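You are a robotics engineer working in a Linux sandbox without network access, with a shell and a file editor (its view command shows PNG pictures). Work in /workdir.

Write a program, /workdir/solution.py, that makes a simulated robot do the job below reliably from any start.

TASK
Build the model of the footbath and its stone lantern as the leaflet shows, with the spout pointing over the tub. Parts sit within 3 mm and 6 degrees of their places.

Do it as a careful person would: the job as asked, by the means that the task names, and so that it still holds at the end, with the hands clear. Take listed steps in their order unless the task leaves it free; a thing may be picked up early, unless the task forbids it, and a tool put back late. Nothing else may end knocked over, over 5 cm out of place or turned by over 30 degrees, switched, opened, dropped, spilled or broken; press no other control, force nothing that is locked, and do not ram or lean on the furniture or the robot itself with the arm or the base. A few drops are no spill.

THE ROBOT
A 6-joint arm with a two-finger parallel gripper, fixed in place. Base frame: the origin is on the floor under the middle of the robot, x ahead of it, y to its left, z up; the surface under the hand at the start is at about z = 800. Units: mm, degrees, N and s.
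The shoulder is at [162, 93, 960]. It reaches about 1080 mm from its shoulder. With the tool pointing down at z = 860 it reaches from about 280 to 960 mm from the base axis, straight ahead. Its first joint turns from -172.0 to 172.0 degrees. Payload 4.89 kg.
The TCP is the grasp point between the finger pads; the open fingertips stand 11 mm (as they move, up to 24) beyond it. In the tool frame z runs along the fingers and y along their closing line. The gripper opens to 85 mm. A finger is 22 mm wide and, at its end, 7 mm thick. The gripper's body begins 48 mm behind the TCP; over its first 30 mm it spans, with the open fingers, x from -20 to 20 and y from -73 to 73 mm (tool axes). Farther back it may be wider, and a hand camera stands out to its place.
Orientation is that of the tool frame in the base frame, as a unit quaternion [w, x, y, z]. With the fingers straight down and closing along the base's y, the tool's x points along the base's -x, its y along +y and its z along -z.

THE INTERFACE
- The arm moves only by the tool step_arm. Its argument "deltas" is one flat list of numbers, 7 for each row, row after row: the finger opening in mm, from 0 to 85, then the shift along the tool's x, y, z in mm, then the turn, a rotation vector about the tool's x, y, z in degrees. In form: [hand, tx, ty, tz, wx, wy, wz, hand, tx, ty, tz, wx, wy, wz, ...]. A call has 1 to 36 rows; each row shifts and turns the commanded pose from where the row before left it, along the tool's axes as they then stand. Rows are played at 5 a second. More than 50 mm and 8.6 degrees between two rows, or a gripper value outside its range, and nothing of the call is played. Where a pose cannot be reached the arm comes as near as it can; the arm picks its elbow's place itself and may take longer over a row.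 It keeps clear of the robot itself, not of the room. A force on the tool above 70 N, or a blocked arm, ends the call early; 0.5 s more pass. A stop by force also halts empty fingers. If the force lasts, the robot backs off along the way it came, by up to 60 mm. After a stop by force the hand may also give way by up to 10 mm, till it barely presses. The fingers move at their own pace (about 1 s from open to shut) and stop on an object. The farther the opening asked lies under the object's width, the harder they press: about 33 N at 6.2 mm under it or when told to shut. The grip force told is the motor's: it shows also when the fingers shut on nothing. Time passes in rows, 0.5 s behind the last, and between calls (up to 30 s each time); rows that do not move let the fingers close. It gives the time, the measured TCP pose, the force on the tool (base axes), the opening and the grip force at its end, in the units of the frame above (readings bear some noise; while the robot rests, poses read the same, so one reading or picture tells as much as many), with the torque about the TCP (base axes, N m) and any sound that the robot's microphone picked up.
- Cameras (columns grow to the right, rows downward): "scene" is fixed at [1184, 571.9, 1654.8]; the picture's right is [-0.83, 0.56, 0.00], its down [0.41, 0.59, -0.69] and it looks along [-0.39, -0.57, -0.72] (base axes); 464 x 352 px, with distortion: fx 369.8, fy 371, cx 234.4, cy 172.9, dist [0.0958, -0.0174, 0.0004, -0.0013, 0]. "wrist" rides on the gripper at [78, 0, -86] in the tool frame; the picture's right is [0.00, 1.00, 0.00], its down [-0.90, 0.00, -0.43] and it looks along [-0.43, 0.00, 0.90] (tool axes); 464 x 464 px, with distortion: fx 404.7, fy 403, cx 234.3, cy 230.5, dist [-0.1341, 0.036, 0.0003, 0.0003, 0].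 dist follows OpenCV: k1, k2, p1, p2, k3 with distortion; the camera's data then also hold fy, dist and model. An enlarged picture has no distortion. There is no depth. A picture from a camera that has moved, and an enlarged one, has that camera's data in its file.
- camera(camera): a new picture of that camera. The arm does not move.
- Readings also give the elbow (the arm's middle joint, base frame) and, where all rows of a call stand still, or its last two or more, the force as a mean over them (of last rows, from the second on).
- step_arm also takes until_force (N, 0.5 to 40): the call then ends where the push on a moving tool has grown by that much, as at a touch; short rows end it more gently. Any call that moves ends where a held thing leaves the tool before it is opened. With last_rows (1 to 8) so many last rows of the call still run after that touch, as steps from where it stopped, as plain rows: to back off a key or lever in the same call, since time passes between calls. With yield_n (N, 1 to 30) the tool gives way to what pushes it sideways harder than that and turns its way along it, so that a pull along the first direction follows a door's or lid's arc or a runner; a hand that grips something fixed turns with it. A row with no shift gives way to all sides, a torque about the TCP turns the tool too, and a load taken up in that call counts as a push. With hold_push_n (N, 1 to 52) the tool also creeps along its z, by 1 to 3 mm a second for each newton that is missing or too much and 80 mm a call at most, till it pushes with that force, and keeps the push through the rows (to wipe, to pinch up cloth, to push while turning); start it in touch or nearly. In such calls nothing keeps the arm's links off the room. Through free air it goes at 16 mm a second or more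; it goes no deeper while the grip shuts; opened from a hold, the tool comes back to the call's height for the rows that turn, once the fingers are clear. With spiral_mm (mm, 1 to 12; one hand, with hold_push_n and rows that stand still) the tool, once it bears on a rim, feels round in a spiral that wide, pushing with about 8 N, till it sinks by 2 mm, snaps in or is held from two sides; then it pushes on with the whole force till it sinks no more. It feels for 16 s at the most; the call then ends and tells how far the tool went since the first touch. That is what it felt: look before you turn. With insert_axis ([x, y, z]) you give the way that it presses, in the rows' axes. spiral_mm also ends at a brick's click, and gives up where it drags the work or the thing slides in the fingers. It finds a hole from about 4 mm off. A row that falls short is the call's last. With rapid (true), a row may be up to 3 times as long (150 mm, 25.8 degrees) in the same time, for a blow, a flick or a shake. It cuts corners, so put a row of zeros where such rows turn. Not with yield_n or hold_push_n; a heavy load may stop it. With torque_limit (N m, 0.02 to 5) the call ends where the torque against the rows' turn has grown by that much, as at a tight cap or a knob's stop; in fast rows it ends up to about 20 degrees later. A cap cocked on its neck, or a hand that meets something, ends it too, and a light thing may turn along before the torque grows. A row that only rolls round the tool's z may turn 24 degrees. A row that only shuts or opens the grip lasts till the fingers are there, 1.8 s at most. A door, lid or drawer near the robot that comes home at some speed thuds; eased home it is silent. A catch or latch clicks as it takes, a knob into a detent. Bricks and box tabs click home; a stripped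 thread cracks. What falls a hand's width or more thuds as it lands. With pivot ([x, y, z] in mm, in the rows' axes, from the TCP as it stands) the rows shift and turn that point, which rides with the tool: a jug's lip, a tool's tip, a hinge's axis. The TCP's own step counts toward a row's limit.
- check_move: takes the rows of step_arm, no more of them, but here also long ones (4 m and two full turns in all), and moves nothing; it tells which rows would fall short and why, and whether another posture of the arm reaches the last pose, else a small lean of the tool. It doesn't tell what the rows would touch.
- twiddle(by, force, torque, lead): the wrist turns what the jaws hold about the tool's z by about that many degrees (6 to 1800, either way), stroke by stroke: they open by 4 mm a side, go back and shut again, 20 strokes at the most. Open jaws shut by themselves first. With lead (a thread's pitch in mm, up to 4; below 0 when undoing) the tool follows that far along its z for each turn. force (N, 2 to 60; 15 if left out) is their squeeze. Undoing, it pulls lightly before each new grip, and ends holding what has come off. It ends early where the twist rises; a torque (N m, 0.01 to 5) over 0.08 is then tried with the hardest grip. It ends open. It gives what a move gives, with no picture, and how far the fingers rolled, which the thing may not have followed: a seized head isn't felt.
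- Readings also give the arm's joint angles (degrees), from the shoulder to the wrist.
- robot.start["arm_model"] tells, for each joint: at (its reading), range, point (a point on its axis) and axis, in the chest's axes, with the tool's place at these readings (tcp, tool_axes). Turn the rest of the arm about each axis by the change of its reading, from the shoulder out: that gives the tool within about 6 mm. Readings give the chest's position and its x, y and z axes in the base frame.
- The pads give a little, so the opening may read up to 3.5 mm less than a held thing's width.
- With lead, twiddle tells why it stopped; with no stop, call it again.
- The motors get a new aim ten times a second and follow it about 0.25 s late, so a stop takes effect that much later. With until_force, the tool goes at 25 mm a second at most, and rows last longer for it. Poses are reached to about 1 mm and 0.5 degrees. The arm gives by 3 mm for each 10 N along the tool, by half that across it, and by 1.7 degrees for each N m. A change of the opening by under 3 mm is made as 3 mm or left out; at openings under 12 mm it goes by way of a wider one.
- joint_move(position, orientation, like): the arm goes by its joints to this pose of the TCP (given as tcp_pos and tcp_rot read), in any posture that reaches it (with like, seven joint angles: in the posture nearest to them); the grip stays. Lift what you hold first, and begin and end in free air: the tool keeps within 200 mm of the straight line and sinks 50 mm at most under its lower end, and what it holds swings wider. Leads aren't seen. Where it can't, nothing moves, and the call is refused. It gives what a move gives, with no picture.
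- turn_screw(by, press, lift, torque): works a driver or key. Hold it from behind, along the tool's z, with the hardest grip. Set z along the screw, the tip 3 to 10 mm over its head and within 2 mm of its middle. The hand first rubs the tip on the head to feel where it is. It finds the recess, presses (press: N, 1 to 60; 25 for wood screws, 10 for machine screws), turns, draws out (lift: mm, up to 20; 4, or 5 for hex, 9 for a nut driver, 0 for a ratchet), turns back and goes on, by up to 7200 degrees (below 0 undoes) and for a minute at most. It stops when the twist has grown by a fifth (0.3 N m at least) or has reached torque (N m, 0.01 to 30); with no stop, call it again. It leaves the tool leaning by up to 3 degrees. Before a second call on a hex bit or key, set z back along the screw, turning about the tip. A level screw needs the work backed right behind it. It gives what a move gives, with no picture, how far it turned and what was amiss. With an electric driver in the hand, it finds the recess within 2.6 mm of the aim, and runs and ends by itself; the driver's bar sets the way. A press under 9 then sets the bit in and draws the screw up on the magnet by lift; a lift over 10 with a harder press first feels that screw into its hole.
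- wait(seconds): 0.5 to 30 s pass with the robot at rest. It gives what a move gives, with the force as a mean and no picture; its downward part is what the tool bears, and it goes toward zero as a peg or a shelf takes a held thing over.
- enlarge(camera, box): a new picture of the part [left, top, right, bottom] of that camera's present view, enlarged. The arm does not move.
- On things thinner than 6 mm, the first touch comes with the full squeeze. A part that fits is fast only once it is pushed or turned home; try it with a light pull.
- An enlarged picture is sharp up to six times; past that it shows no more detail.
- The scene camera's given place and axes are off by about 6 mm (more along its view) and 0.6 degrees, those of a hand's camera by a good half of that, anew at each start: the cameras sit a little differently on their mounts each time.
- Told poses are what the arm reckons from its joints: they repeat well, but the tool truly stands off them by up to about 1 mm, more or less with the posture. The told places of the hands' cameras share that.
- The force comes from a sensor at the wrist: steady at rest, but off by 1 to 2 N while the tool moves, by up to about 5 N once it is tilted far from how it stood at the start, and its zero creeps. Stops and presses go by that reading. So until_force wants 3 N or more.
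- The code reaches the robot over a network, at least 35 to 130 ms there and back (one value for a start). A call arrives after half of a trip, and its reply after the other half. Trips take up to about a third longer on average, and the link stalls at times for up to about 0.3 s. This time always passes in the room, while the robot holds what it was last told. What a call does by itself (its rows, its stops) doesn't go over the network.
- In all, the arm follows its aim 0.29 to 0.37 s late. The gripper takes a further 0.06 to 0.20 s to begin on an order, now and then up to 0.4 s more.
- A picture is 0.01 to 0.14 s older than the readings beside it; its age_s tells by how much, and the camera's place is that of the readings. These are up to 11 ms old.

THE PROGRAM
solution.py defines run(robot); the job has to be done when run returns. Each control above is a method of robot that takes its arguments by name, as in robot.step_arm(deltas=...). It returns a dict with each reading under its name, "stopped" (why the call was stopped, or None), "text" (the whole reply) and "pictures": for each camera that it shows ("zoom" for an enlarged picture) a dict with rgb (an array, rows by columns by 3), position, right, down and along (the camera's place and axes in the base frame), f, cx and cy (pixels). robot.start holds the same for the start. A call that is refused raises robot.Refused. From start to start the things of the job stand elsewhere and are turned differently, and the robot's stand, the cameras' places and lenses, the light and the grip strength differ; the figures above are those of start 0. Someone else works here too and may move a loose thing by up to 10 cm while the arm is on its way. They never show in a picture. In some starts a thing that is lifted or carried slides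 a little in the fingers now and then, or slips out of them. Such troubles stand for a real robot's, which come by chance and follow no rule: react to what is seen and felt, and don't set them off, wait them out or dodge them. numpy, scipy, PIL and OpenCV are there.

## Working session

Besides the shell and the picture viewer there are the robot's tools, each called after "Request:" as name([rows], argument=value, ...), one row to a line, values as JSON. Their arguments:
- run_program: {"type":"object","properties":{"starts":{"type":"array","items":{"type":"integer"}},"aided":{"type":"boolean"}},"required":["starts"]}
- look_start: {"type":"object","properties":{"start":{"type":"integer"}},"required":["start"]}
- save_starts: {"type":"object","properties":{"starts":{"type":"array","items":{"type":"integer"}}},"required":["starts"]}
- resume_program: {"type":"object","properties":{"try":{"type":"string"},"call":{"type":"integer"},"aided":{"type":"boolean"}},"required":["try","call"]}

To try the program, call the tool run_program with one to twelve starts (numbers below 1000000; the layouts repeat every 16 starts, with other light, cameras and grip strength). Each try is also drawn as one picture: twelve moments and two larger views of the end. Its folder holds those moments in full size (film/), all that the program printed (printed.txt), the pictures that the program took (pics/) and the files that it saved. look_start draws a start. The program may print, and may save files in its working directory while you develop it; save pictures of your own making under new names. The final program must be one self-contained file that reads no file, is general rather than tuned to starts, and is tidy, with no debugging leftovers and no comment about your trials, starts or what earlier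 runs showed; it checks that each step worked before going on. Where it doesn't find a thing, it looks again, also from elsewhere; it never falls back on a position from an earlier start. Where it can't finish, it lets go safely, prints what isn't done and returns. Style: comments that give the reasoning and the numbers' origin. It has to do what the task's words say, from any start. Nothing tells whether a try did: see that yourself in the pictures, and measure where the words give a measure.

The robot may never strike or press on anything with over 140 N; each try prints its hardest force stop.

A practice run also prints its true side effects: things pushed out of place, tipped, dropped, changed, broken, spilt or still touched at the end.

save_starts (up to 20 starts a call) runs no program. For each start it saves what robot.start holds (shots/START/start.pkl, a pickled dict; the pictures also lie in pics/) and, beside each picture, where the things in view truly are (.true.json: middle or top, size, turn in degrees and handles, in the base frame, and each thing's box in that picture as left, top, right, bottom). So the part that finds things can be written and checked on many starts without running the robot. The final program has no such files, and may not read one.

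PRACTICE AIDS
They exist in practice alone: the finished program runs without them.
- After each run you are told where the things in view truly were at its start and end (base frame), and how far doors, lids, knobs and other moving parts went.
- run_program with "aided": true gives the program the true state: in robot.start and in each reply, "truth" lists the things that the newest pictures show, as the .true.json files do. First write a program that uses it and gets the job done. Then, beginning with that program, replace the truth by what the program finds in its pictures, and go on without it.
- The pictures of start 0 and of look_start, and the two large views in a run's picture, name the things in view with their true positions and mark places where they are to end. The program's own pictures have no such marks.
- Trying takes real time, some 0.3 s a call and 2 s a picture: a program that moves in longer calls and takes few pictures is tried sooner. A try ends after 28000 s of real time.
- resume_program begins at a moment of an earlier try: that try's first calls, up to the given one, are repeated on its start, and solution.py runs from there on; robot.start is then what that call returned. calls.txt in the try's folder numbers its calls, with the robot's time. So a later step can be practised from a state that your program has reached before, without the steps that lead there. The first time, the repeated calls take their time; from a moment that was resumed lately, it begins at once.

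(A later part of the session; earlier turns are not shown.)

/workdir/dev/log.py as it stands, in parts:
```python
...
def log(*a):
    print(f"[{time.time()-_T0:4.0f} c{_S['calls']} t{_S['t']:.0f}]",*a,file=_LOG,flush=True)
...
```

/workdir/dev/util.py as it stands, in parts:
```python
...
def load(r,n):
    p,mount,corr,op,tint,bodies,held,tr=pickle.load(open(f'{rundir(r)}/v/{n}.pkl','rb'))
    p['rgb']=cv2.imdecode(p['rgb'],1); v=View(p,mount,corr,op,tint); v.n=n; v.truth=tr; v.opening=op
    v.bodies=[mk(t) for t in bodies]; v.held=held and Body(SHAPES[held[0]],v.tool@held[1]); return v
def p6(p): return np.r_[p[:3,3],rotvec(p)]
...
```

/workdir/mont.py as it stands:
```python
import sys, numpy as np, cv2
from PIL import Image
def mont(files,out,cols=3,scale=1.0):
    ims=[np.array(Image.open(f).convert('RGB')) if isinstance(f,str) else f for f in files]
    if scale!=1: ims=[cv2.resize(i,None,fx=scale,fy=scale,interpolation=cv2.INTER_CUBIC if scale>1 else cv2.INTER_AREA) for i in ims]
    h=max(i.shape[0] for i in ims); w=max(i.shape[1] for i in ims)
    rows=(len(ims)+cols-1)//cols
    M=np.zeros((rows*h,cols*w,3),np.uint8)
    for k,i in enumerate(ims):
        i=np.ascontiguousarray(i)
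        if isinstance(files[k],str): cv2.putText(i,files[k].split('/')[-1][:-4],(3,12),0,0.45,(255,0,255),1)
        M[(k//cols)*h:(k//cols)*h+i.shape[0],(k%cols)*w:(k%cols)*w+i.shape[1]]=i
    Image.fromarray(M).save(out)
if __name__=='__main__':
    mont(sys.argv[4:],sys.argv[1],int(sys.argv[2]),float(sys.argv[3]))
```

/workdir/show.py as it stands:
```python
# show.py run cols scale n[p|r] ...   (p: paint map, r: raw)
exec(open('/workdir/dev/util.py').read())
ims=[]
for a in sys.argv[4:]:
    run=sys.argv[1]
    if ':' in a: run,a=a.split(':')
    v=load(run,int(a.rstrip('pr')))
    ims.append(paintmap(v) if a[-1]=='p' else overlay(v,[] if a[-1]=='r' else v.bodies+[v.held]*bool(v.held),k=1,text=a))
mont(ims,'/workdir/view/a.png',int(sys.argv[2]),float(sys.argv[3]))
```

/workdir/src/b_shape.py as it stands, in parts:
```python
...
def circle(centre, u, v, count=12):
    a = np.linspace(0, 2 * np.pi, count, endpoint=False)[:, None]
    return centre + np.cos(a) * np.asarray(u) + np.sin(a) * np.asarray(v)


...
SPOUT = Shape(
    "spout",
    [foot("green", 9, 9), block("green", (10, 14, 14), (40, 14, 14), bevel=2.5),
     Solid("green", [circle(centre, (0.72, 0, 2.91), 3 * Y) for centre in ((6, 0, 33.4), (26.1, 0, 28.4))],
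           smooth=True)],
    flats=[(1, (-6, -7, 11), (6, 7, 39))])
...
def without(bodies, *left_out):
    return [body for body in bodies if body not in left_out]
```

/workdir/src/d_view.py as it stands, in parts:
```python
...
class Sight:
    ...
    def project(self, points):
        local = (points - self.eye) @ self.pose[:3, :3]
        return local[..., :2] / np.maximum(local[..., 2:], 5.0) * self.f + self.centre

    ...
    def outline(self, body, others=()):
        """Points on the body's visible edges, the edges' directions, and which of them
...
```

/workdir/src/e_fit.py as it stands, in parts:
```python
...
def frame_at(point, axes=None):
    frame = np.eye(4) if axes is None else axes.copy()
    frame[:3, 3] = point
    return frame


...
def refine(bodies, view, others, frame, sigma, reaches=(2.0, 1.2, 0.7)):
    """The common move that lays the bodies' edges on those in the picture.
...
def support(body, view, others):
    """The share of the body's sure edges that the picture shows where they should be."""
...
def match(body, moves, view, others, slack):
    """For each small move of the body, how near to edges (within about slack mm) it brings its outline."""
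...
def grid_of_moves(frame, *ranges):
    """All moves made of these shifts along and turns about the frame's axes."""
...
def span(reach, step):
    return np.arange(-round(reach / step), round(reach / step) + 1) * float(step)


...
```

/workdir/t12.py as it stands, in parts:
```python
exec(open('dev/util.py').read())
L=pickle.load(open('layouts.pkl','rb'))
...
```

Request:
run_program(starts=[12,13,14,5,2,17], aided=true)

```text
start 12: the program ran to its end; ended at 376 s after 283 calls; force stops 0; side effects: fb bench1 is still touched; picture: runs/020_start12/film.png
truly, at the start (base frame, mm): model tub middle [793.0, -236.0, 808.0], turned 56.0 degrees; model bench middle [871.0, -191.0, 813.0], turned -93.0 degrees; model bench middle [853.0, -71.0, 813.0], turned 19.0 degrees; model post middle [730.0, -479.0, 855.0], turned 87.0 degrees; model post middle [733.0, -429.0, 855.0], turned 87.0 degrees; model post middle [735.0, -379.0, 855.0], turned 87.0 degrees; model post middle [738.0, -329.0, 855.0], turned 87.0 degrees; bamboo spout middle [760.0, -597.0, 820.0], turned -28.0 degrees; short beam middle [844.0, 15.0, 805.0], turned -8.0 degrees; white gable middle [776.0, -457.0, 833.0], turned 87.0 degrees; short beam middle [671.0, 157.0, 805.0], turned 25.0 degrees; white gable middle [782.0, -357.0, 833.0], turned 87.0 degrees; long beam middle [853.0, 296.0, 805.0], turned -86.0 degrees; long beam middle [700.0, 287.0, 805.0], turned 83.0 degrees; long beam middle [789.0, 318.0, 805.0], turned 84.0 degrees; model roof middle [552.0, 334.0, 827.0], turned 116.0 degrees
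truly, at the end (base frame, mm): model tub middle [675.0, -62.0, 820.0], turned 90.0 degrees; model bench middle [871.0, -191.0, 813.0], turned -93.0 degrees; model bench middle [639.0, -60.0, 832.0], turned 90.0 degrees; model post middle [730.0, -479.0, 855.0], turned 87.0 degrees; model post middle [733.0, -429.0, 855.0], turned 87.0 degrees; model post middle [735.0, -379.0, 855.0], turned 87.0 degrees; model post middle [738.0, -329.0, 855.0], turned 87.0 degrees; bamboo spout middle [675.0, -102.0, 828.0], turned 90.0 degrees; short beam middle [844.0, 15.0, 805.0], turned -8.0 degrees; white gable middle [776.0, -457.0, 833.0], turned 87.0 degrees; short beam middle [671.0, 157.0, 805.0], turned 25.0 degrees; white gable middle [782.0, -357.0, 833.0], turned 87.0 degrees; long beam middle [853.0, 296.0, 805.0], turned -86.0 degrees; long beam middle [700.0, 287.0, 805.0], turned 83.0 degrees; long beam middle [789.0, 318.0, 805.0], turned 84.0 degrees; model roof middle [552.0, 334.0, 827.0], turned 116.0 degrees
2 bench it did not go into its joint call 281
[-0.1, 0.5]

start 13: the program ran to its end; ended at 402 s after 244 calls; force stops 0; side effects: none; picture: runs/020_start13/film.png
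truly, at the start (base frame, mm): model tub middle [909.0, 115.0, 808.0], turned 86.0 degrees; model bench middle [897.0, -185.0, 813.0], turned -2.0 degrees; model bench middle [620.0, -41.0, 813.0], turned 106.0 degrees; model post middle [744.0, -435.0, 855.0], turned 92.0 degrees; model post middle [742.0, -385.0, 855.0], turned 92.0 degrees; model post middle [740.0, -335.0, 855.0], turned 92.0 degrees; model post middle [738.0, -285.0, 855.0], turned 92.0 degrees; bamboo spout middle [723.0, -524.0, 820.0], turned 120.0 degrees; short beam middle [816.0, 149.0, 805.0], turned 87.0 degrees; white gable middle [788.0, -408.0, 833.0], turned 92.0 degrees; short beam middle [870.0, -40.0, 805.0], turned -88.0 degrees; white gable middle [784.0, -308.0, 833.0], turned 92.0 degrees; long beam middle [772.0, 379.0, 805.0], turned 90.0 degrees; long beam middle [881.0, 360.0, 805.0], turned 55.0 degrees; long beam middle [805.0, 335.0, 805.0], turned 90.0 degrees; model roof middle [625.0, 343.0, 827.0], turned 100.0 degrees
truly, at the end (base frame, mm): model tub middle [726.0, -62.0, 820.0], turned 90.0 degrees; model bench middle [897.0, -185.0, 813.0], turned -2.0 degrees; model bench middle [620.0, -41.0, 813.0], turned 106.0 degrees; model post middle [744.0, -435.0, 855.0], turned 92.0 degrees; model post middle [742.0, -385.0, 855.0], turned 92.0 degrees; model post middle [740.0, -335.0, 855.0], turned 92.0 degrees; model post middle [738.0, -285.0, 855.0], turned 92.0 degrees; bamboo spout middle [725.0, -102.0, 828.0], turned 90.0 degrees; short beam middle [816.0, 149.0, 805.0], turned 87.0 degrees; white gable middle [788.0, -408.0, 833.0], turned 92.0 degrees; short beam middle [870.0, -40.0, 805.0], turned -88.0 degrees; white gable middle [784.0,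 -308.0, 833.0], turned 92.0 degrees; long beam middle [772.0, 379.0, 805.0], turned 90.0 degrees; long beam middle [881.0, 360.0, 805.0], turned 55.0 degrees; long beam middle [805.0, 335.0, 805.0], turned 90.0 degrees; model roof middle [625.0, 343.0, 827.0], turned 100.0 degrees
2 bench it is no longer where it was call 223
2 bench it is no longer where it was call 230
2 bench the fingers did not close on its sides call 242
[-0.2, 0.1]

start 14: the program ran to its end; ended at 87 s after 65 calls; force stops 0; side effects: none; picture: runs/020_start14/film.png
truly, at the start (base frame, mm): model tub middle [779.0, -80.0, 808.0], turned 51.0 degrees; model bench middle [772.0, -213.0, 813.0], turned 121.0 degrees; model bench middle [599.0, -257.0, 813.0], turned 40.0 degrees; model post middle [732.0, -447.0, 855.0], turned 95.0 degrees; model post middle [727.0, -397.0, 855.0], turned 95.0 degrees; model post middle [722.0, -347.0, 855.0], turned 95.0 degrees; model post middle [718.0, -297.0, 855.0], turned 95.0 degrees; bamboo spout middle [669.0, -230.0, 820.0], turned 103.0 degrees; short beam middle [686.0, 154.0, 805.0], turned -88.0 degrees; white gable middle [774.0, -418.0, 833.0], turned 95.0 degrees; short beam middle [786.0, 127.0, 805.0], turned 89.0 degrees; white gable middle [765.0, -318.0, 833.0], turned 95.0 degrees; long beam middle [795.0, 324.0, 805.0], turned -98.0 degrees; long beam middle [738.0, 341.0, 805.0], turned 91.0 degrees; long beam middle [690.0, 365.0, 805.0], turned 88.0 degrees; model roof middle [562.0, 357.0, 827.0], turned -119.0 degrees
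truly, at the end (base frame, mm): model tub middle [776.0, -76.0, 808.0], turned 46.0 degrees; model bench middle [772.0, -213.0, 813.0], turned 121.0 degrees; model bench middle [599.0, -257.0, 813.0], turned 40.0 degrees; model post middle [732.0, -447.0, 855.0], turned 95.0 degrees; model post middle [727.0, -397.0, 855.0], turned 95.0 degrees; model post middle [722.0, -347.0, 855.0], turned 95.0 degrees; model post middle [718.0, -297.0, 855.0], turned 95.0 degrees; bamboo spout middle [669.0, -230.0, 820.0], turned 103.0 degrees; white gable middle [774.0, -418.0, 833.0], turned 95.0 degrees; short beam middle [786.0, 127.0, 805.0], turned 89.0 degrees; white gable middle [765.0, -318.0, 833.0], turned 95.0 degrees; long beam middle [795.0, 324.0, 805.0], turned -98.0 degrees; long beam middle [738.0, 341.0, 805.0], turned 91.0 degrees; long beam middle [690.0, 365.0, 805.0], turned 88.0 degrees; model roof middle [562.0, 357.0, 827.0], turned -119.0 degrees; steam vent middle [551.0, -463.0, 819.0], turned 79.0 degrees
0 tub it left the fingers call 63
[]

start 5: the program ran to its end; ended at 386 s after 292 calls; force stops 0; side effects: fb post3 is still touched; picture: runs/020_start5/film.png
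truly, at the start (base frame, mm): model tub middle [758.0, -20.0, 808.0], turned -136.0 degrees; model bench middle [708.0, -416.0, 813.0], turned 36.0 degrees; model bench middle [355.0, -422.0, 813.0], turned 59.0 degrees; model post middle [770.0, -191.0, 855.0], turned -135.0 degrees; model post middle [735.0, -226.0, 855.0], turned -135.0 degrees; model post middle [700.0, -261.0, 855.0], turned -135.0 degrees; model post middle [664.0, -297.0, 855.0], turned -135.0 degrees; bamboo spout middle [468.0, -347.0, 820.0], turned -104.0 degrees; short beam middle [244.0, -583.0, 805.0], turned -130.0 degrees; white gable middle [721.0, -177.0, 833.0], turned -135.0 degrees; short beam middle [386.0, -689.0, 805.0], turned 160.0 degrees; white gable middle [650.0, -247.0, 833.0], turned -135.0 degrees; long beam middle [198.0, -515.0, 805.0], turned 38.0 degrees; long beam middle [98.0, -690.0, 805.0], turned -132.0 degrees; long beam middle [165.0, -754.0, 805.0], turned -134.0 degrees; model roof middle [284.0, -884.0, 827.0], turned -24.0 degrees
truly, at the end (base frame, mm): model tub middle [521.0, -503.0, 820.0], turned -135.0 degrees; model bench middle [497.0, -480.0, 825.0], turned 45.0 degrees; model bench middle [545.0, -527.0, 825.0], turned 45.0 degrees; model post middle [770.0, -191.0, 855.0], turned -135.0 degrees; model post middle [735.0, -226.0, 855.0], turned -135.0 degrees; model post middle [700.0, -261.0, 855.0], turned -135.0 degrees; model post middle [514.0, -571.0, 867.0], turned -133.0 degrees; bamboo spout middle [549.0, -475.0, 828.0], turned -136.0 degrees; short beam middle [244.0, -583.0, 805.0], turned -130.0 degrees; white gable middle [721.0, -177.0, 833.0], turned -135.0 degrees; short beam middle [386.0, -689.0, 805.0], turned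 160.0 degrees; long beam middle [198.0, -515.0, 805.0], turned 38.0 degrees; long beam middle [98.0, -690.0, 805.0], turned -132.0 degrees; long beam middle [165.0, -754.0, 805.0], turned -134.0 degrees; model roof middle [284.0, -884.0, 827.0], turned -24.0 degrees; stone light box middle [555.0, -274.0, 813.0], turned -66.0 degrees
4 post it did not go into its joint call 290
[0.1, -2.2, 0.7, 0.5]

start 2: the program ran to its end; ended at 117 s after 92 calls; force stops 0; side effects: none; picture: runs/020_start2/film.png
truly, at the start (base frame, mm): model tub middle [821.0, -160.0, 808.0], turned 77.0 degrees; model bench middle [675.0, -213.0, 813.0], turned 28.0 degrees; model bench middle [772.0, -80.0, 813.0], turned -7.0 degrees; model post middle [670.0, -460.0, 855.0], turned 90.0 degrees; model post middle [670.0, -410.0, 855.0], turned 90.0 degrees; model post middle [670.0, -360.0, 855.0], turned 90.0 degrees; model post middle [670.0, -310.0, 855.0], turned 90.0 degrees; bamboo spout middle [726.0, -533.0, 820.0], turned 155.0 degrees; short beam middle [763.0, 425.0, 805.0], turned 141.0 degrees; white gable middle [715.0, -435.0, 833.0], turned 90.0 degrees; short beam middle [750.0, 192.0, 805.0], turned 91.0 degrees; white gable middle [715.0, -335.0, 833.0], turned 90.0 degrees; long beam middle [826.0, 221.0, 805.0], turned 95.0 degrees; long beam middle [818.0, 45.0, 805.0], turned 74.0 degrees; long beam middle [639.0, 415.0, 805.0], turned -82.0 degrees; model roof middle [635.0, 204.0, 827.0], turned 88.0 degrees
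truly, at the end (base frame, mm): model tub middle [625.0, -62.0, 820.0], turned 90.0 degrees; model bench middle [675.0, -213.0, 813.0], turned 28.0 degrees; model bench middle [772.0, -80.0, 813.0], turned -7.0 degrees; model post middle [670.0, -460.0, 855.0], turned 90.0 degrees; model post middle [670.0, -410.0, 855.0], turned 90.0 degrees; model post middle [670.0, -360.0, 855.0], turned 90.0 degrees; model post middle [670.0, -310.0, 855.0], turned 90.0 degrees; bamboo spout middle [726.0, -533.0, 820.0], turned 155.0 degrees; short beam middle [763.0, 425.0, 805.0], turned 141.0 degrees; white gable middle [715.0, -435.0, 833.0], turned 90.0 degrees; short beam middle [750.0, 192.0, 805.0], turned 91.0 degrees; white gable middle [715.0, -335.0, 833.0], turned 90.0 degrees; long beam middle [826.0, 221.0, 805.0], turned 95.0 degrees; long beam middle [818.0, 45.0, 805.0], turned 74.0 degrees; long beam middle [639.0, 415.0, 805.0], turned -82.0 degrees; model roof middle [635.0, 204.0, 827.0], turned 88.0 degrees
1 spout no grip on it is clear call 90
1 spout no grip on it is clear call 90
1 spout no grip on it is clear call 90
[0.8]

start 17: the program ran to its end; ended at 458 s after 297 calls; force stops 0; side effects: none; picture: runs/020_start17/film.png
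truly, at the start (base frame, mm): model tub middle [819.0, 0.0, 808.0], turned 40.0 degrees; model bench middle [783.0, 181.0, 813.0], turned -119.0 degrees; model bench middle [562.0, -424.0, 813.0], turned 63.0 degrees; model post middle [746.0, -428.0, 855.0], turned 84.0 degrees; model post middle [752.0, -378.0, 855.0], turned 84.0 degrees; model post middle [757.0, -328.0, 855.0], turned 84.0 degrees; model post middle [763.0, -278.0, 855.0], turned 84.0 degrees; bamboo spout middle [816.0, -174.0, 820.0], turned -159.0 degrees; short beam middle [680.0, 171.0, 805.0], turned 20.0 degrees; white gable middle [794.0, -408.0, 833.0], turned 84.0 degrees; short beam middle [877.0, 155.0, 805.0], turned 102.0 degrees; white gable middle [805.0, -308.0, 833.0], turned 84.0 degrees; long beam middle [883.0, 340.0, 805.0], turned 94.0 degrees; long beam middle [840.0, 399.0, 805.0], turned 91.0 degrees; long beam middle [713.0, 498.0, 805.0], turned 27.0 degrees; model roof middle [610.0, 332.0, 827.0], turned 92.0 degrees
truly, at the end (base frame, mm): model tub middle [676.0, -12.0, 820.0], turned -90.0 degrees; model bench middle [642.0, -13.0, 825.0], turned -90.0 degrees; model bench middle [710.0, -12.0, 825.0], turned 90.0 degrees; model post middle [718.0, -70.0, 855.0], turned 90.0 degrees; model post middle [718.0, 46.0, 855.0], turned 90.0 degrees; model post middle [634.0, -70.0, 855.0], turned 89.0 degrees; model post middle [633.0, 46.0, 855.0], turned 91.0 degrees; bamboo spout middle [675.0, -52.0, 828.0], turned 91.0 degrees; short beam middle [676.0, -71.0, 885.0], turned 0.0 degrees; white gable middle [794.0, -408.0, 833.0], turned 84.0 degrees; short beam middle [676.0, 46.0, 885.0], turned 0.0 degrees; white gable middle [805.0, -308.0, 833.0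], turned 84.0 degrees; long beam middle [883.0, 340.0, 805.0], turned 94.0 degrees; long beam middle [840.0, 399.0, 805.0], turned 91.0 degrees; long beam middle [713.0, 498.0, 805.0], turned 27.0 degrees; model roof middle [610.0, 332.0, 827.0], turned 92.0 degrees
10 long beam no grip on it is clear call 295
10 long beam no grip on it is clear call 295
10 long beam no grip on it is clear call 295
[-0.0, -0.6, -0.0, -0.0, -0.0, 0.5, -0.0, -0.2, 0.5, 0.0]
```

```bash
cd /workdir && f(){ sed -n "/STEP $2 /,\$p" runs/020_start$1/log.txt | grep -v "plan \|step_arm" | cut -c1-170 | head -$3; echo; }; f 12 2 22; f 14 0 20; f 5 1 16;  f 5 4 22; grep -c face runs/020_start13/log.txt; grep "search.*bench" runs/020_start13/log.txt | cut -c1-150 | head -12; f 13 2 20
```

```text
[ 157 c155 t225] STEP 2 bench
[ 158 c157 t228]   track v55 0.96 bench [851.16 -70.59 799.39] yaw 19.0 up [0. 0. 1.] moved [-0.96 -0.26 -0.38]
[ 161 c160 t233]   track v56 0.82 bench [851.4  -70.48 799.72] yaw 18.8 up [0. 0. 1.] moved [0.24 0.1  0.33]
[ 164 c162 t238] took; opening 69.9 held vs grip [ 0.57  0.   -0.37  0.   -0.01  0.  ]
[ 167 c164 t242]   refine v57 bench [ 0.1   0.08 -0.    0.01  0.   -0.  ] sup 0.39 0.0s
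[ 167 c164 t242]   inhand v57 TRUE off [ 0.7 -0.4 -3.1] tilt 0 (mine 1)
[ 167 c164 t242]   refine v57 base [ 0.41 -0.04 -0.07  0.   -0.   -0.1 ] sup 0.95 0.0s
[ 169 c166 t244]   refine v58 bench [ 0.08 -0.01  0.   -0.01 -0.    0.04] sup 0.39 0.0s
[ 169 c166 t244]   inhand v58 TRUE off [ 1.  -0.1 -2.7] tilt 0 (mine 0)
[ 169 c166 t244]   refine v58 base [ 0.02  0.35  0.04 -0.   -0.   -0.04] sup 0.85 0.0s
[ 174 c170 t250]   lower 4: proud 7.7 off [-0.05  0.07]
[ 176 c173 t252]   refine v59 bench [ 0.03 -0.01  0.    0.02 -0.   -0.09] sup 0.43 0.0s
[ 176 c173 t252]   inhand v59 TRUE off [ 0.7 -0.7 -3.2] tilt 0 (mine 0)
[ 176 c173 t252]   refine v59 base [ 0.16 -0.13  0.01  0.   -0.   -0.02] sup 0.88 0.0s
[ 180 c176 t256]   lower 4: proud 9.2 off [-0.42 -0.06]
[ 182 c179 t259]   refine v60 bench [ 0.02  0.01  0.    0.01  0.   -0.04] sup 0.35 0.0s
[ 182 c179 t259]   inhand v60 TRUE off [ 1.4 -0.5 -2.7] tilt 0 (mine 1)
[ 182 c179 t259]   refine v60 base [ 0.07 -0.04 -0.14  0.   -0.   -0.01] sup 0.91 0.0s
[ 188 c183 t265]   lower 4: proud 8.3 off [-0.64 -0.14]
[ 190 c186 t267]   refine v61 bench [-0.4  -0.03  0.    0.   -0.01 -0.09] sup 0.40 0.0s
[ 190 c186 t267]   inhand v61 TRUE off [ 1.2 -0.2 -2.8] tilt 1 (mine 1)
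[ 190 c186 t267]   refine v61 base [-0.48  0.39  0.04  0.   -0.   -0.07] sup 0.85 0.0s

[  53 c56 t73] STEP 0 tub
[  56 c58 t78]   track v37 0.98 tub [777.87 -81.74 800.78] yaw 51.3 up [-0.  0.  1.] moved [ 1.01 -0.04  0.07]
[  58 c61 t83]   track v38 0.95 tub [778.1  -81.58 800.29] yaw 51.2 up [-0.  0.  1.] moved [ 0.23  0.15 -0.49]
[  61 c63 t87] TROUBLE it left the fingers
[  62 c65 t87] [{'name': 'model tub', 'centre': [776.0, -76.0, 808.0], 'size': [76.0, 40.0, 17.0], 'yaw': 46.0, 'tilt': 0, 'foot_top_z': [800.0, 817.0]}, {'name': 'model 

[  74 c66 t95] STEP 1 spout
[  75 c68 t98]   track v37 0.81 spout [ 471.18 -335.55  797.87] yaw -104.0 up [-0.  0.  1.] moved [-0.22  0.85 -1.57]
[  78 c71 t103]   track v38 0.83 spout [ 470.76 -338.67  797.04] yaw -104.0 up [-0.  0.  1.] moved [-0.43 -3.12 -0.83]
[  80 c73 t108] took; opening 14.1 held vs grip [-3.53  0.    0.56  0.   -0.22  0.  ]
[  83 c75 t110]   refine v39 spout [ 0.01  0.78 -0.   -0.04  0.   -0.52] sup 0.67 0.0s
[  83 c75 t110]   inhand v39 TRUE off [0.3 0.5 3.1] tilt 1 (mine 0)
[  83 c75 t110]   refine v39 base [-0.08 -0.21 -0.16  0.   -0.    0.03] sup 0.95 0.0s
[  84 c77 t112]   refine v40 spout [-0.94 -0.14 -0.03 -0.09  0.   -0.31] sup 0.76 0.0s
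[  84 c77 t112]   inhand v40 TRUE off [1.2 1.1 3.5] tilt 1 (mine 0)
[  84 c77 t112]   refine v40 base [ 0.18  0.09 -0.07  0.    0.    0.02] sup 0.99 0.0s
[  86 c79 t116]   lower 4: proud 7.5 off [ 0.12 -0.16]
[  88 c80 t118]   lower 14: proud 7.5 off [ 0.02 -0.16]
[  90 c83 t120]   refine v41 spout [-0.12 -0.05 -0.   -0.1   0.03 -0.08] sup 0.80 0.0s
[  90 c83 t120]   inhand v41 TRUE off [0.6 0.7 3.2] tilt 1 (mine 0)
[  90 c83 t120]   refine v41 base [ 0.1   0.1  -0.04  0.    0.    0.06] sup 0.99 0.0s
[  93 c86 t125]   lower 4: proud 5.7 off [-0.07 -0.66]

[ 162 c159 t228] STEP 4 post
[ 164 c161 t231]   track v58 0.92 post [ 664.38 -296.55  807.85] yaw -134.5 up [-0. -0.  1.] moved [-0.02 -0.97 -0.14]
[ 166 c164 t236]   track v59 0.98 post [ 664.35 -296.58  808.05] yaw -134.7 up [-0. -0.  1.] moved [-0.03 -0.08  0.2 ]
[ 170 c166 t242] took; opening 14.1 held vs grip [ 0.2   0.   -0.24  0.   -0.21  0.  ]
[ 173 c168 t245]   refine v60 post [ 0.23  0.19  0.04 -0.48 -0.07  0.13] sup 0.63 0.0s
[ 173 c168 t245]   inhand v60 TRUE off [-0.3 -1.7 -1.8] tilt 0 (mine 0)
[ 173 c168 t245]   refine v60 base [-0.4   0.25 -0.01 -0.   -0.    0.14] sup 0.83 0.0s
[ 175 c170 t247]   refine v61 post [ 0.05  0.16  0.03 -0.29 -0.05  0.12] sup 0.73 0.0s
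[ 175 c170 t247]   inhand v61 TRUE off [-0.5 -1.2 -1.8] tilt 0 (mine 1)
[ 175 c170 t247]   refine v61 base [ 0.2  -0.19  0.02 -0.   -0.   -0.29] sup 0.98 0.0s
[ 178 c174 t253]   lower 4: proud 10.6 off [ 0.04 -0.59]
[ 181 c177 t255]   refine v62 post [-0.06 -0.01  0.02 -0.14 -0.03  0.1 ] sup 0.73 0.0s
[ 181 c177 t255]   inhand v62 TRUE off [-0.8 -1.7 -1.9] tilt 1 (mine 0)
[ 181 c177 t255]   refine v62 base [ 0.1  -0.2  -0.07  0.   -0.   -0.29] sup 0.99 0.0s
[ 185 c181 t261]   lower 4: proud 10.8 off [ 0.83 -0.22]
[ 187 c184 t263]   refine v63 post [ 0.07  0.02  0.03 -0.07 -0.03  0.09] sup 0.72 0.0s
[ 187 c184 t263]   inhand v63 TRUE off [-0.3 -1.  -1.7] tilt 1 (mine 0)
[ 187 c184 t263]   refine v63 base [ 0.03 -0.3   0.19 -0.   -0.   -0.19] sup 0.93 0.0s
[ 190 c188 t269]   lower 4: proud 10.4 off [-0.34 -0.71]
[ 193 c191 t272]   refine v64 post [-0.03  0.01  0.02  0.04 -0.03  0.08] sup 0.74 0.0s
[ 193 c191 t272]   inhand v64 TRUE off [-0.4 -1.8 -1.5] tilt 1 (mine 0)
[ 193 c191 t272]   refine v64 base [-0.11 -0.02  0.07 -0.   -0.   -0.26] sup 0.99 0.0s

88
[  26 c22 t38]   search v11 bench [814. 116.] 15 -> 0.67 bench [815.67 122.13 800.01] yaw 86.7 up [-0. -0.  1.] 0.1s
[  26 c23 t38]   search v12 bench [869. -10.] 13 -> 0.55 bench [868.62 -18.72 799.8 ] yaw 93.0 up [-0. -0.  1.] 0.1s
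[ 237 c227 t379]   search v120 bench [869. -12.] 11 -> 0.80 bench [870.18 -18.56 800.  ] yaw 92.3 up [-0.  0.  1.] 0.1s
[ 243 c234 t388]   search v124 bench [ 897. -184.] 8 -> 0.98 bench [ 896.53 -182.69  798.99] yaw 178.2 up [0. 0. 1.] 0.1s
[ 232 c221 t371] STEP 2 bench
[ 234 c223 t374]   track v118 0.37 bench [869.29 -16.85 798.89] yaw 92.2 up [-0. -0.  1.] moved [ 0.67  1.87 -0.9 ]
[ 234 c223 t374] TROUBLE it is no longer where it was
[ 236 c225 t379] face [923. -38. 810.] 430 True roll -117.8 1.9s missing 3
[ 237 c227 t379]   search v120 bench [869. -12.] 11 -> 0.80 bench [870.18 -18.56 800.  ] yaw 92.3 up [-0.  0.  1.] 0.1s
[ 238 c228 t379]   search v121 short beam [ 896. -184.] 28 -> 0.19  0.1s
[ 240 c230 t383]   track v122 0.50 bench [869.3  -23.24 797.56] yaw 91.7 up [-0. -0.  1.] moved [-0.87 -4.67 -2.44]
[ 240 c230 t383] TROUBLE it is no longer where it was
[ 242 c232 t388] face [923. -38. 810.] 430 True roll -117.5 1.8s missing 3
[ 243 c234 t388]   search v124 bench [ 897. -184.] 8 -> 0.98 bench [ 896.53 -182.69  798.99] yaw 178.2 up [0. 0. 1.] 0.1s
[ 243 c234 t388]   search v124 short beam [ 897. -184.] 28 -> 0.19  0.1s
[ 245 c236 t391]   track v125 0.53 bench [813.1  123.91 799.86] yaw 86.5 up [-0. -0.  1.] moved [-2.57  1.79 -0.15]
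[ 247 c239 t397]   track v126 0.54 bench [812.61 125.87 800.03] yaw 86.6 up [ 0. -0.  1.] moved [-0.5   1.96  0.18]
[ 250 c242 t402] TROUBLE the fingers did not close on its sides
[ 251 c244 t402] [{'name': 'model tub', 'centre': [726.0, -62.0, 820.0], 'size': [76.0, 40.0, 17.0], 'yaw': 90.0, 'tilt': 0, 'foot_top_z': [812.0, 829.0]}, {'name': 'mode
```

```bash
cd /workdir && export OMP_NUM_THREADS=1 OPENBLAS_NUM_THREADS=1 && python3 show.py 020_start5 4 0.8 37 38 39 40 59 60 61 020_start12:57 020_start13:11 020_start13:12 020_start13:120 020_start13:120p
```

```text
(no output)
```

View /workdir/view/a.png

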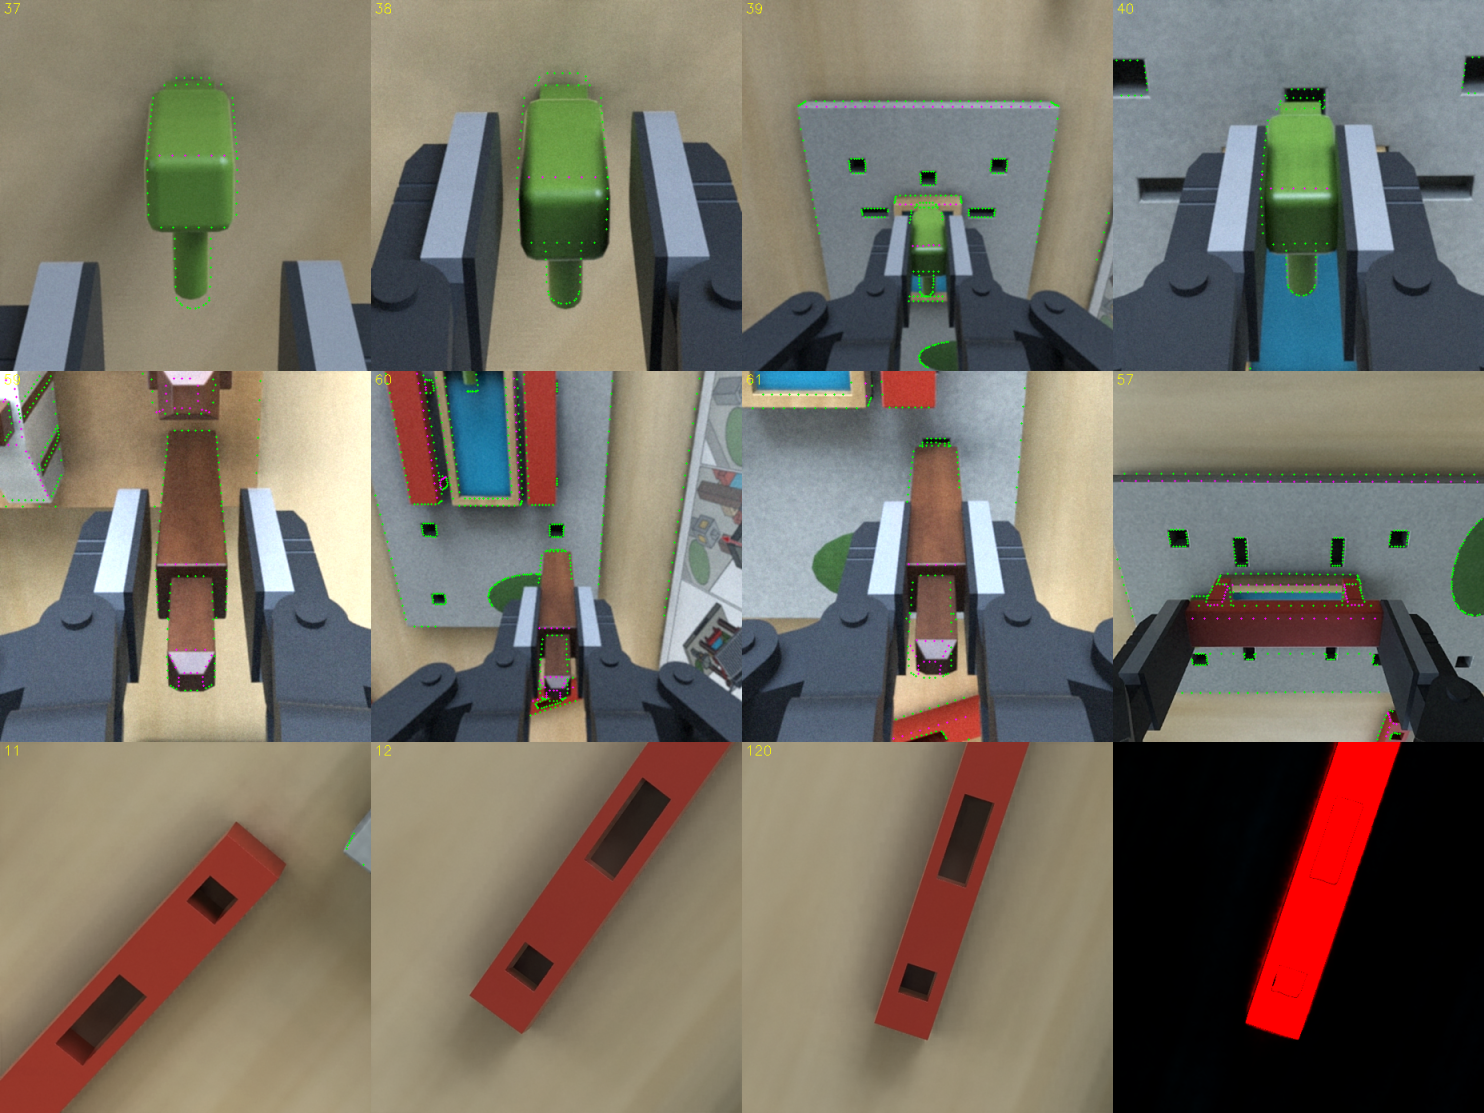

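```bash
cd /workdir && export OMP_NUM_THREADS=1 OPENBLAS_NUM_THREADS=1 && grep -H "track.*spout\|calib" runs/020_*/log.txt | cut -c1-170; cat > t11.py <<'EOF'
exec(open('dev/util.py').read())
import re
ims=[]
for r in ('020_start5','020_start12','020_start17'):
  for n in re.findall(r'track v(\d+) \S+ spout',open(f'runs/{r}/log.txt').read()):
    v=load(r,int(n)); b=[x for x in v.bodies if x.shape is SPOUT][0]; o=without(v.bodies,b); b.pose[2,3]=800
    mv=grid_of_moves(frame_at(b.middle),span(4,.5),span(4,.5),0,0,0,span(3,1)); b.pose=mv[match(b,mv,v,o,.5).argmax()]@b.pose
    b.pose=refine([b],v,o,frame_at(b.middle),(3,3,.01,.01,.01,4))@b.pose; print(r,n,p6(b.pose),support(b,v,o))
    im=cv2.resize(v.rgb,None,fx=2,fy=2,interpolation=cv2.INTER_CUBIC)
    p,a,s=v.outline(b,o)
    for q in v.project(p): cv2.circle(im,tuple(np.round(q*2+.5).astype(int)),2,(255,0,255),-1)
    ims.append(im[120:830,300:630])
mont(ims,'view/a.png',6,0.8)
EOF
python3 t11.py
```

```text
runs/020_start12/log.txt:[  21 c19 t37] calib [ 4.72  0.86  3.9  -0.18  0.21 -0.13] base [674.35 -61.84 799.67] yaw 90.3 up [0. 0. 1.]
runs/020_start12/log.txt:[  83 c74 t119]   track v40 0.76 spout [ 748.05 -590.48  799.55] yaw -27.3 up [-0. -0.  1.] moved [-2.35  2.06 -0.02]
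runs/020_start12/log.txt:[  85 c77 t124]   track v41 0.70 spout [ 748.1  -590.43  800.04] yaw -27.5 up [-0. -0.  1.] moved [0.04 0.03 0.49]
runs/020_start13/log.txt:[  24 c19 t36] calib [ 1.54  3.47 -1.45  0.12 -0.21  0.24] base [724.97 -60.47 799.39] yaw 89.9 up [0. 0. 1.]
runs/020_start13/log.txt:[ 216 c207 t347]   track v113 0.77 spout [ 728.01 -531.43  798.93] yaw 119.5 up [-0.  0.  1.] moved [-1.32  2.19 -0.92]
runs/020_start13/log.txt:[ 218 c210 t352]   track v114 0.83 spout [ 727.35 -530.75  799.4 ] yaw 119.7 up [-0. -0.  1.] moved [-0.7   0.67  0.46]
runs/020_start14/log.txt:[  19 c19 t32] calib [-1.53 -1.92 -0.77 -0.03 -0.25  0.03] base [624.12 -63.5  800.42] yaw 89.8 up [0. 0. 1.]
runs/020_start17/log.txt:[  25 c21 t37] calib [ 0.47  2.76 -0.28 -0.04 -0.21  0.15] base [676.04 -13.41 799.51] yaw 90.2 up [ 0. -0.  1.]
runs/020_start17/log.txt:[  77 c68 t99]   track v37 0.78 spout [ 828.43 -169.82  799.5 ] yaw -158.0 up [-0. -0.  1.] moved [ 3.27  1.88 -0.07]
runs/020_start17/log.txt:[  80 c71 t104]   track v38 0.74 spout [ 827.85 -169.75  799.84] yaw -158.3 up [-0. -0.  1.] moved [-0.6   0.12  0.34]
runs/020_start2/log.txt:[  23 c19 t31] calib [-1.06  0.13 -7.12 -0.24 -0.1  -0.17] base [625.85 -63.21 799.27] yaw 90.3 up [-0.  0.  1.]
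runs/020_start5/log.txt:[  23 c19 t35] calib [ 0.77  1.68 -2.07  0.02 -0.11  0.1 ] base [ 521.21 -502.88  799.51] yaw -134.8 up [ 0. -0.  1.]
runs/020_start5/log.txt:[  75 c68 t98]   track v37 0.81 spout [ 471.18 -335.55  797.87] yaw -104.0 up [-0.  0.  1.] moved [-0.22  0.85 -1.57]
runs/020_start5/log.txt:[  78 c71 t103]   track v38 0.83 spout [ 470.76 -338.67  797.04] yaw -104.0 up [-0.  0.  1.] moved [-0.43 -3.12 -0.83]
020_start5 37 [ 470.85 -336.69  800.      0.04   -0.03 -103.94] 0.8298177803307698
020_start5 38 [ 471.08 -337.12  800.      0.03   -0.02 -103.81] 0.8445420216409967
020_start12 40 [ 750.98 -591.91  800.      0.01    0.03  -27.65] 0.776962369630675
020_start12 41 [ 751.01 -591.87  800.     -0.01    0.04  -27.75] 0.8092477705343688
020_start17 37 [ 828.28 -169.87  800.      0.      0.05 -157.99] 0.7698864868612395
020_start17 38 [ 824.85 -170.95  800.     -0.      0.05 -158.3 ] 0.8026671889324549
```

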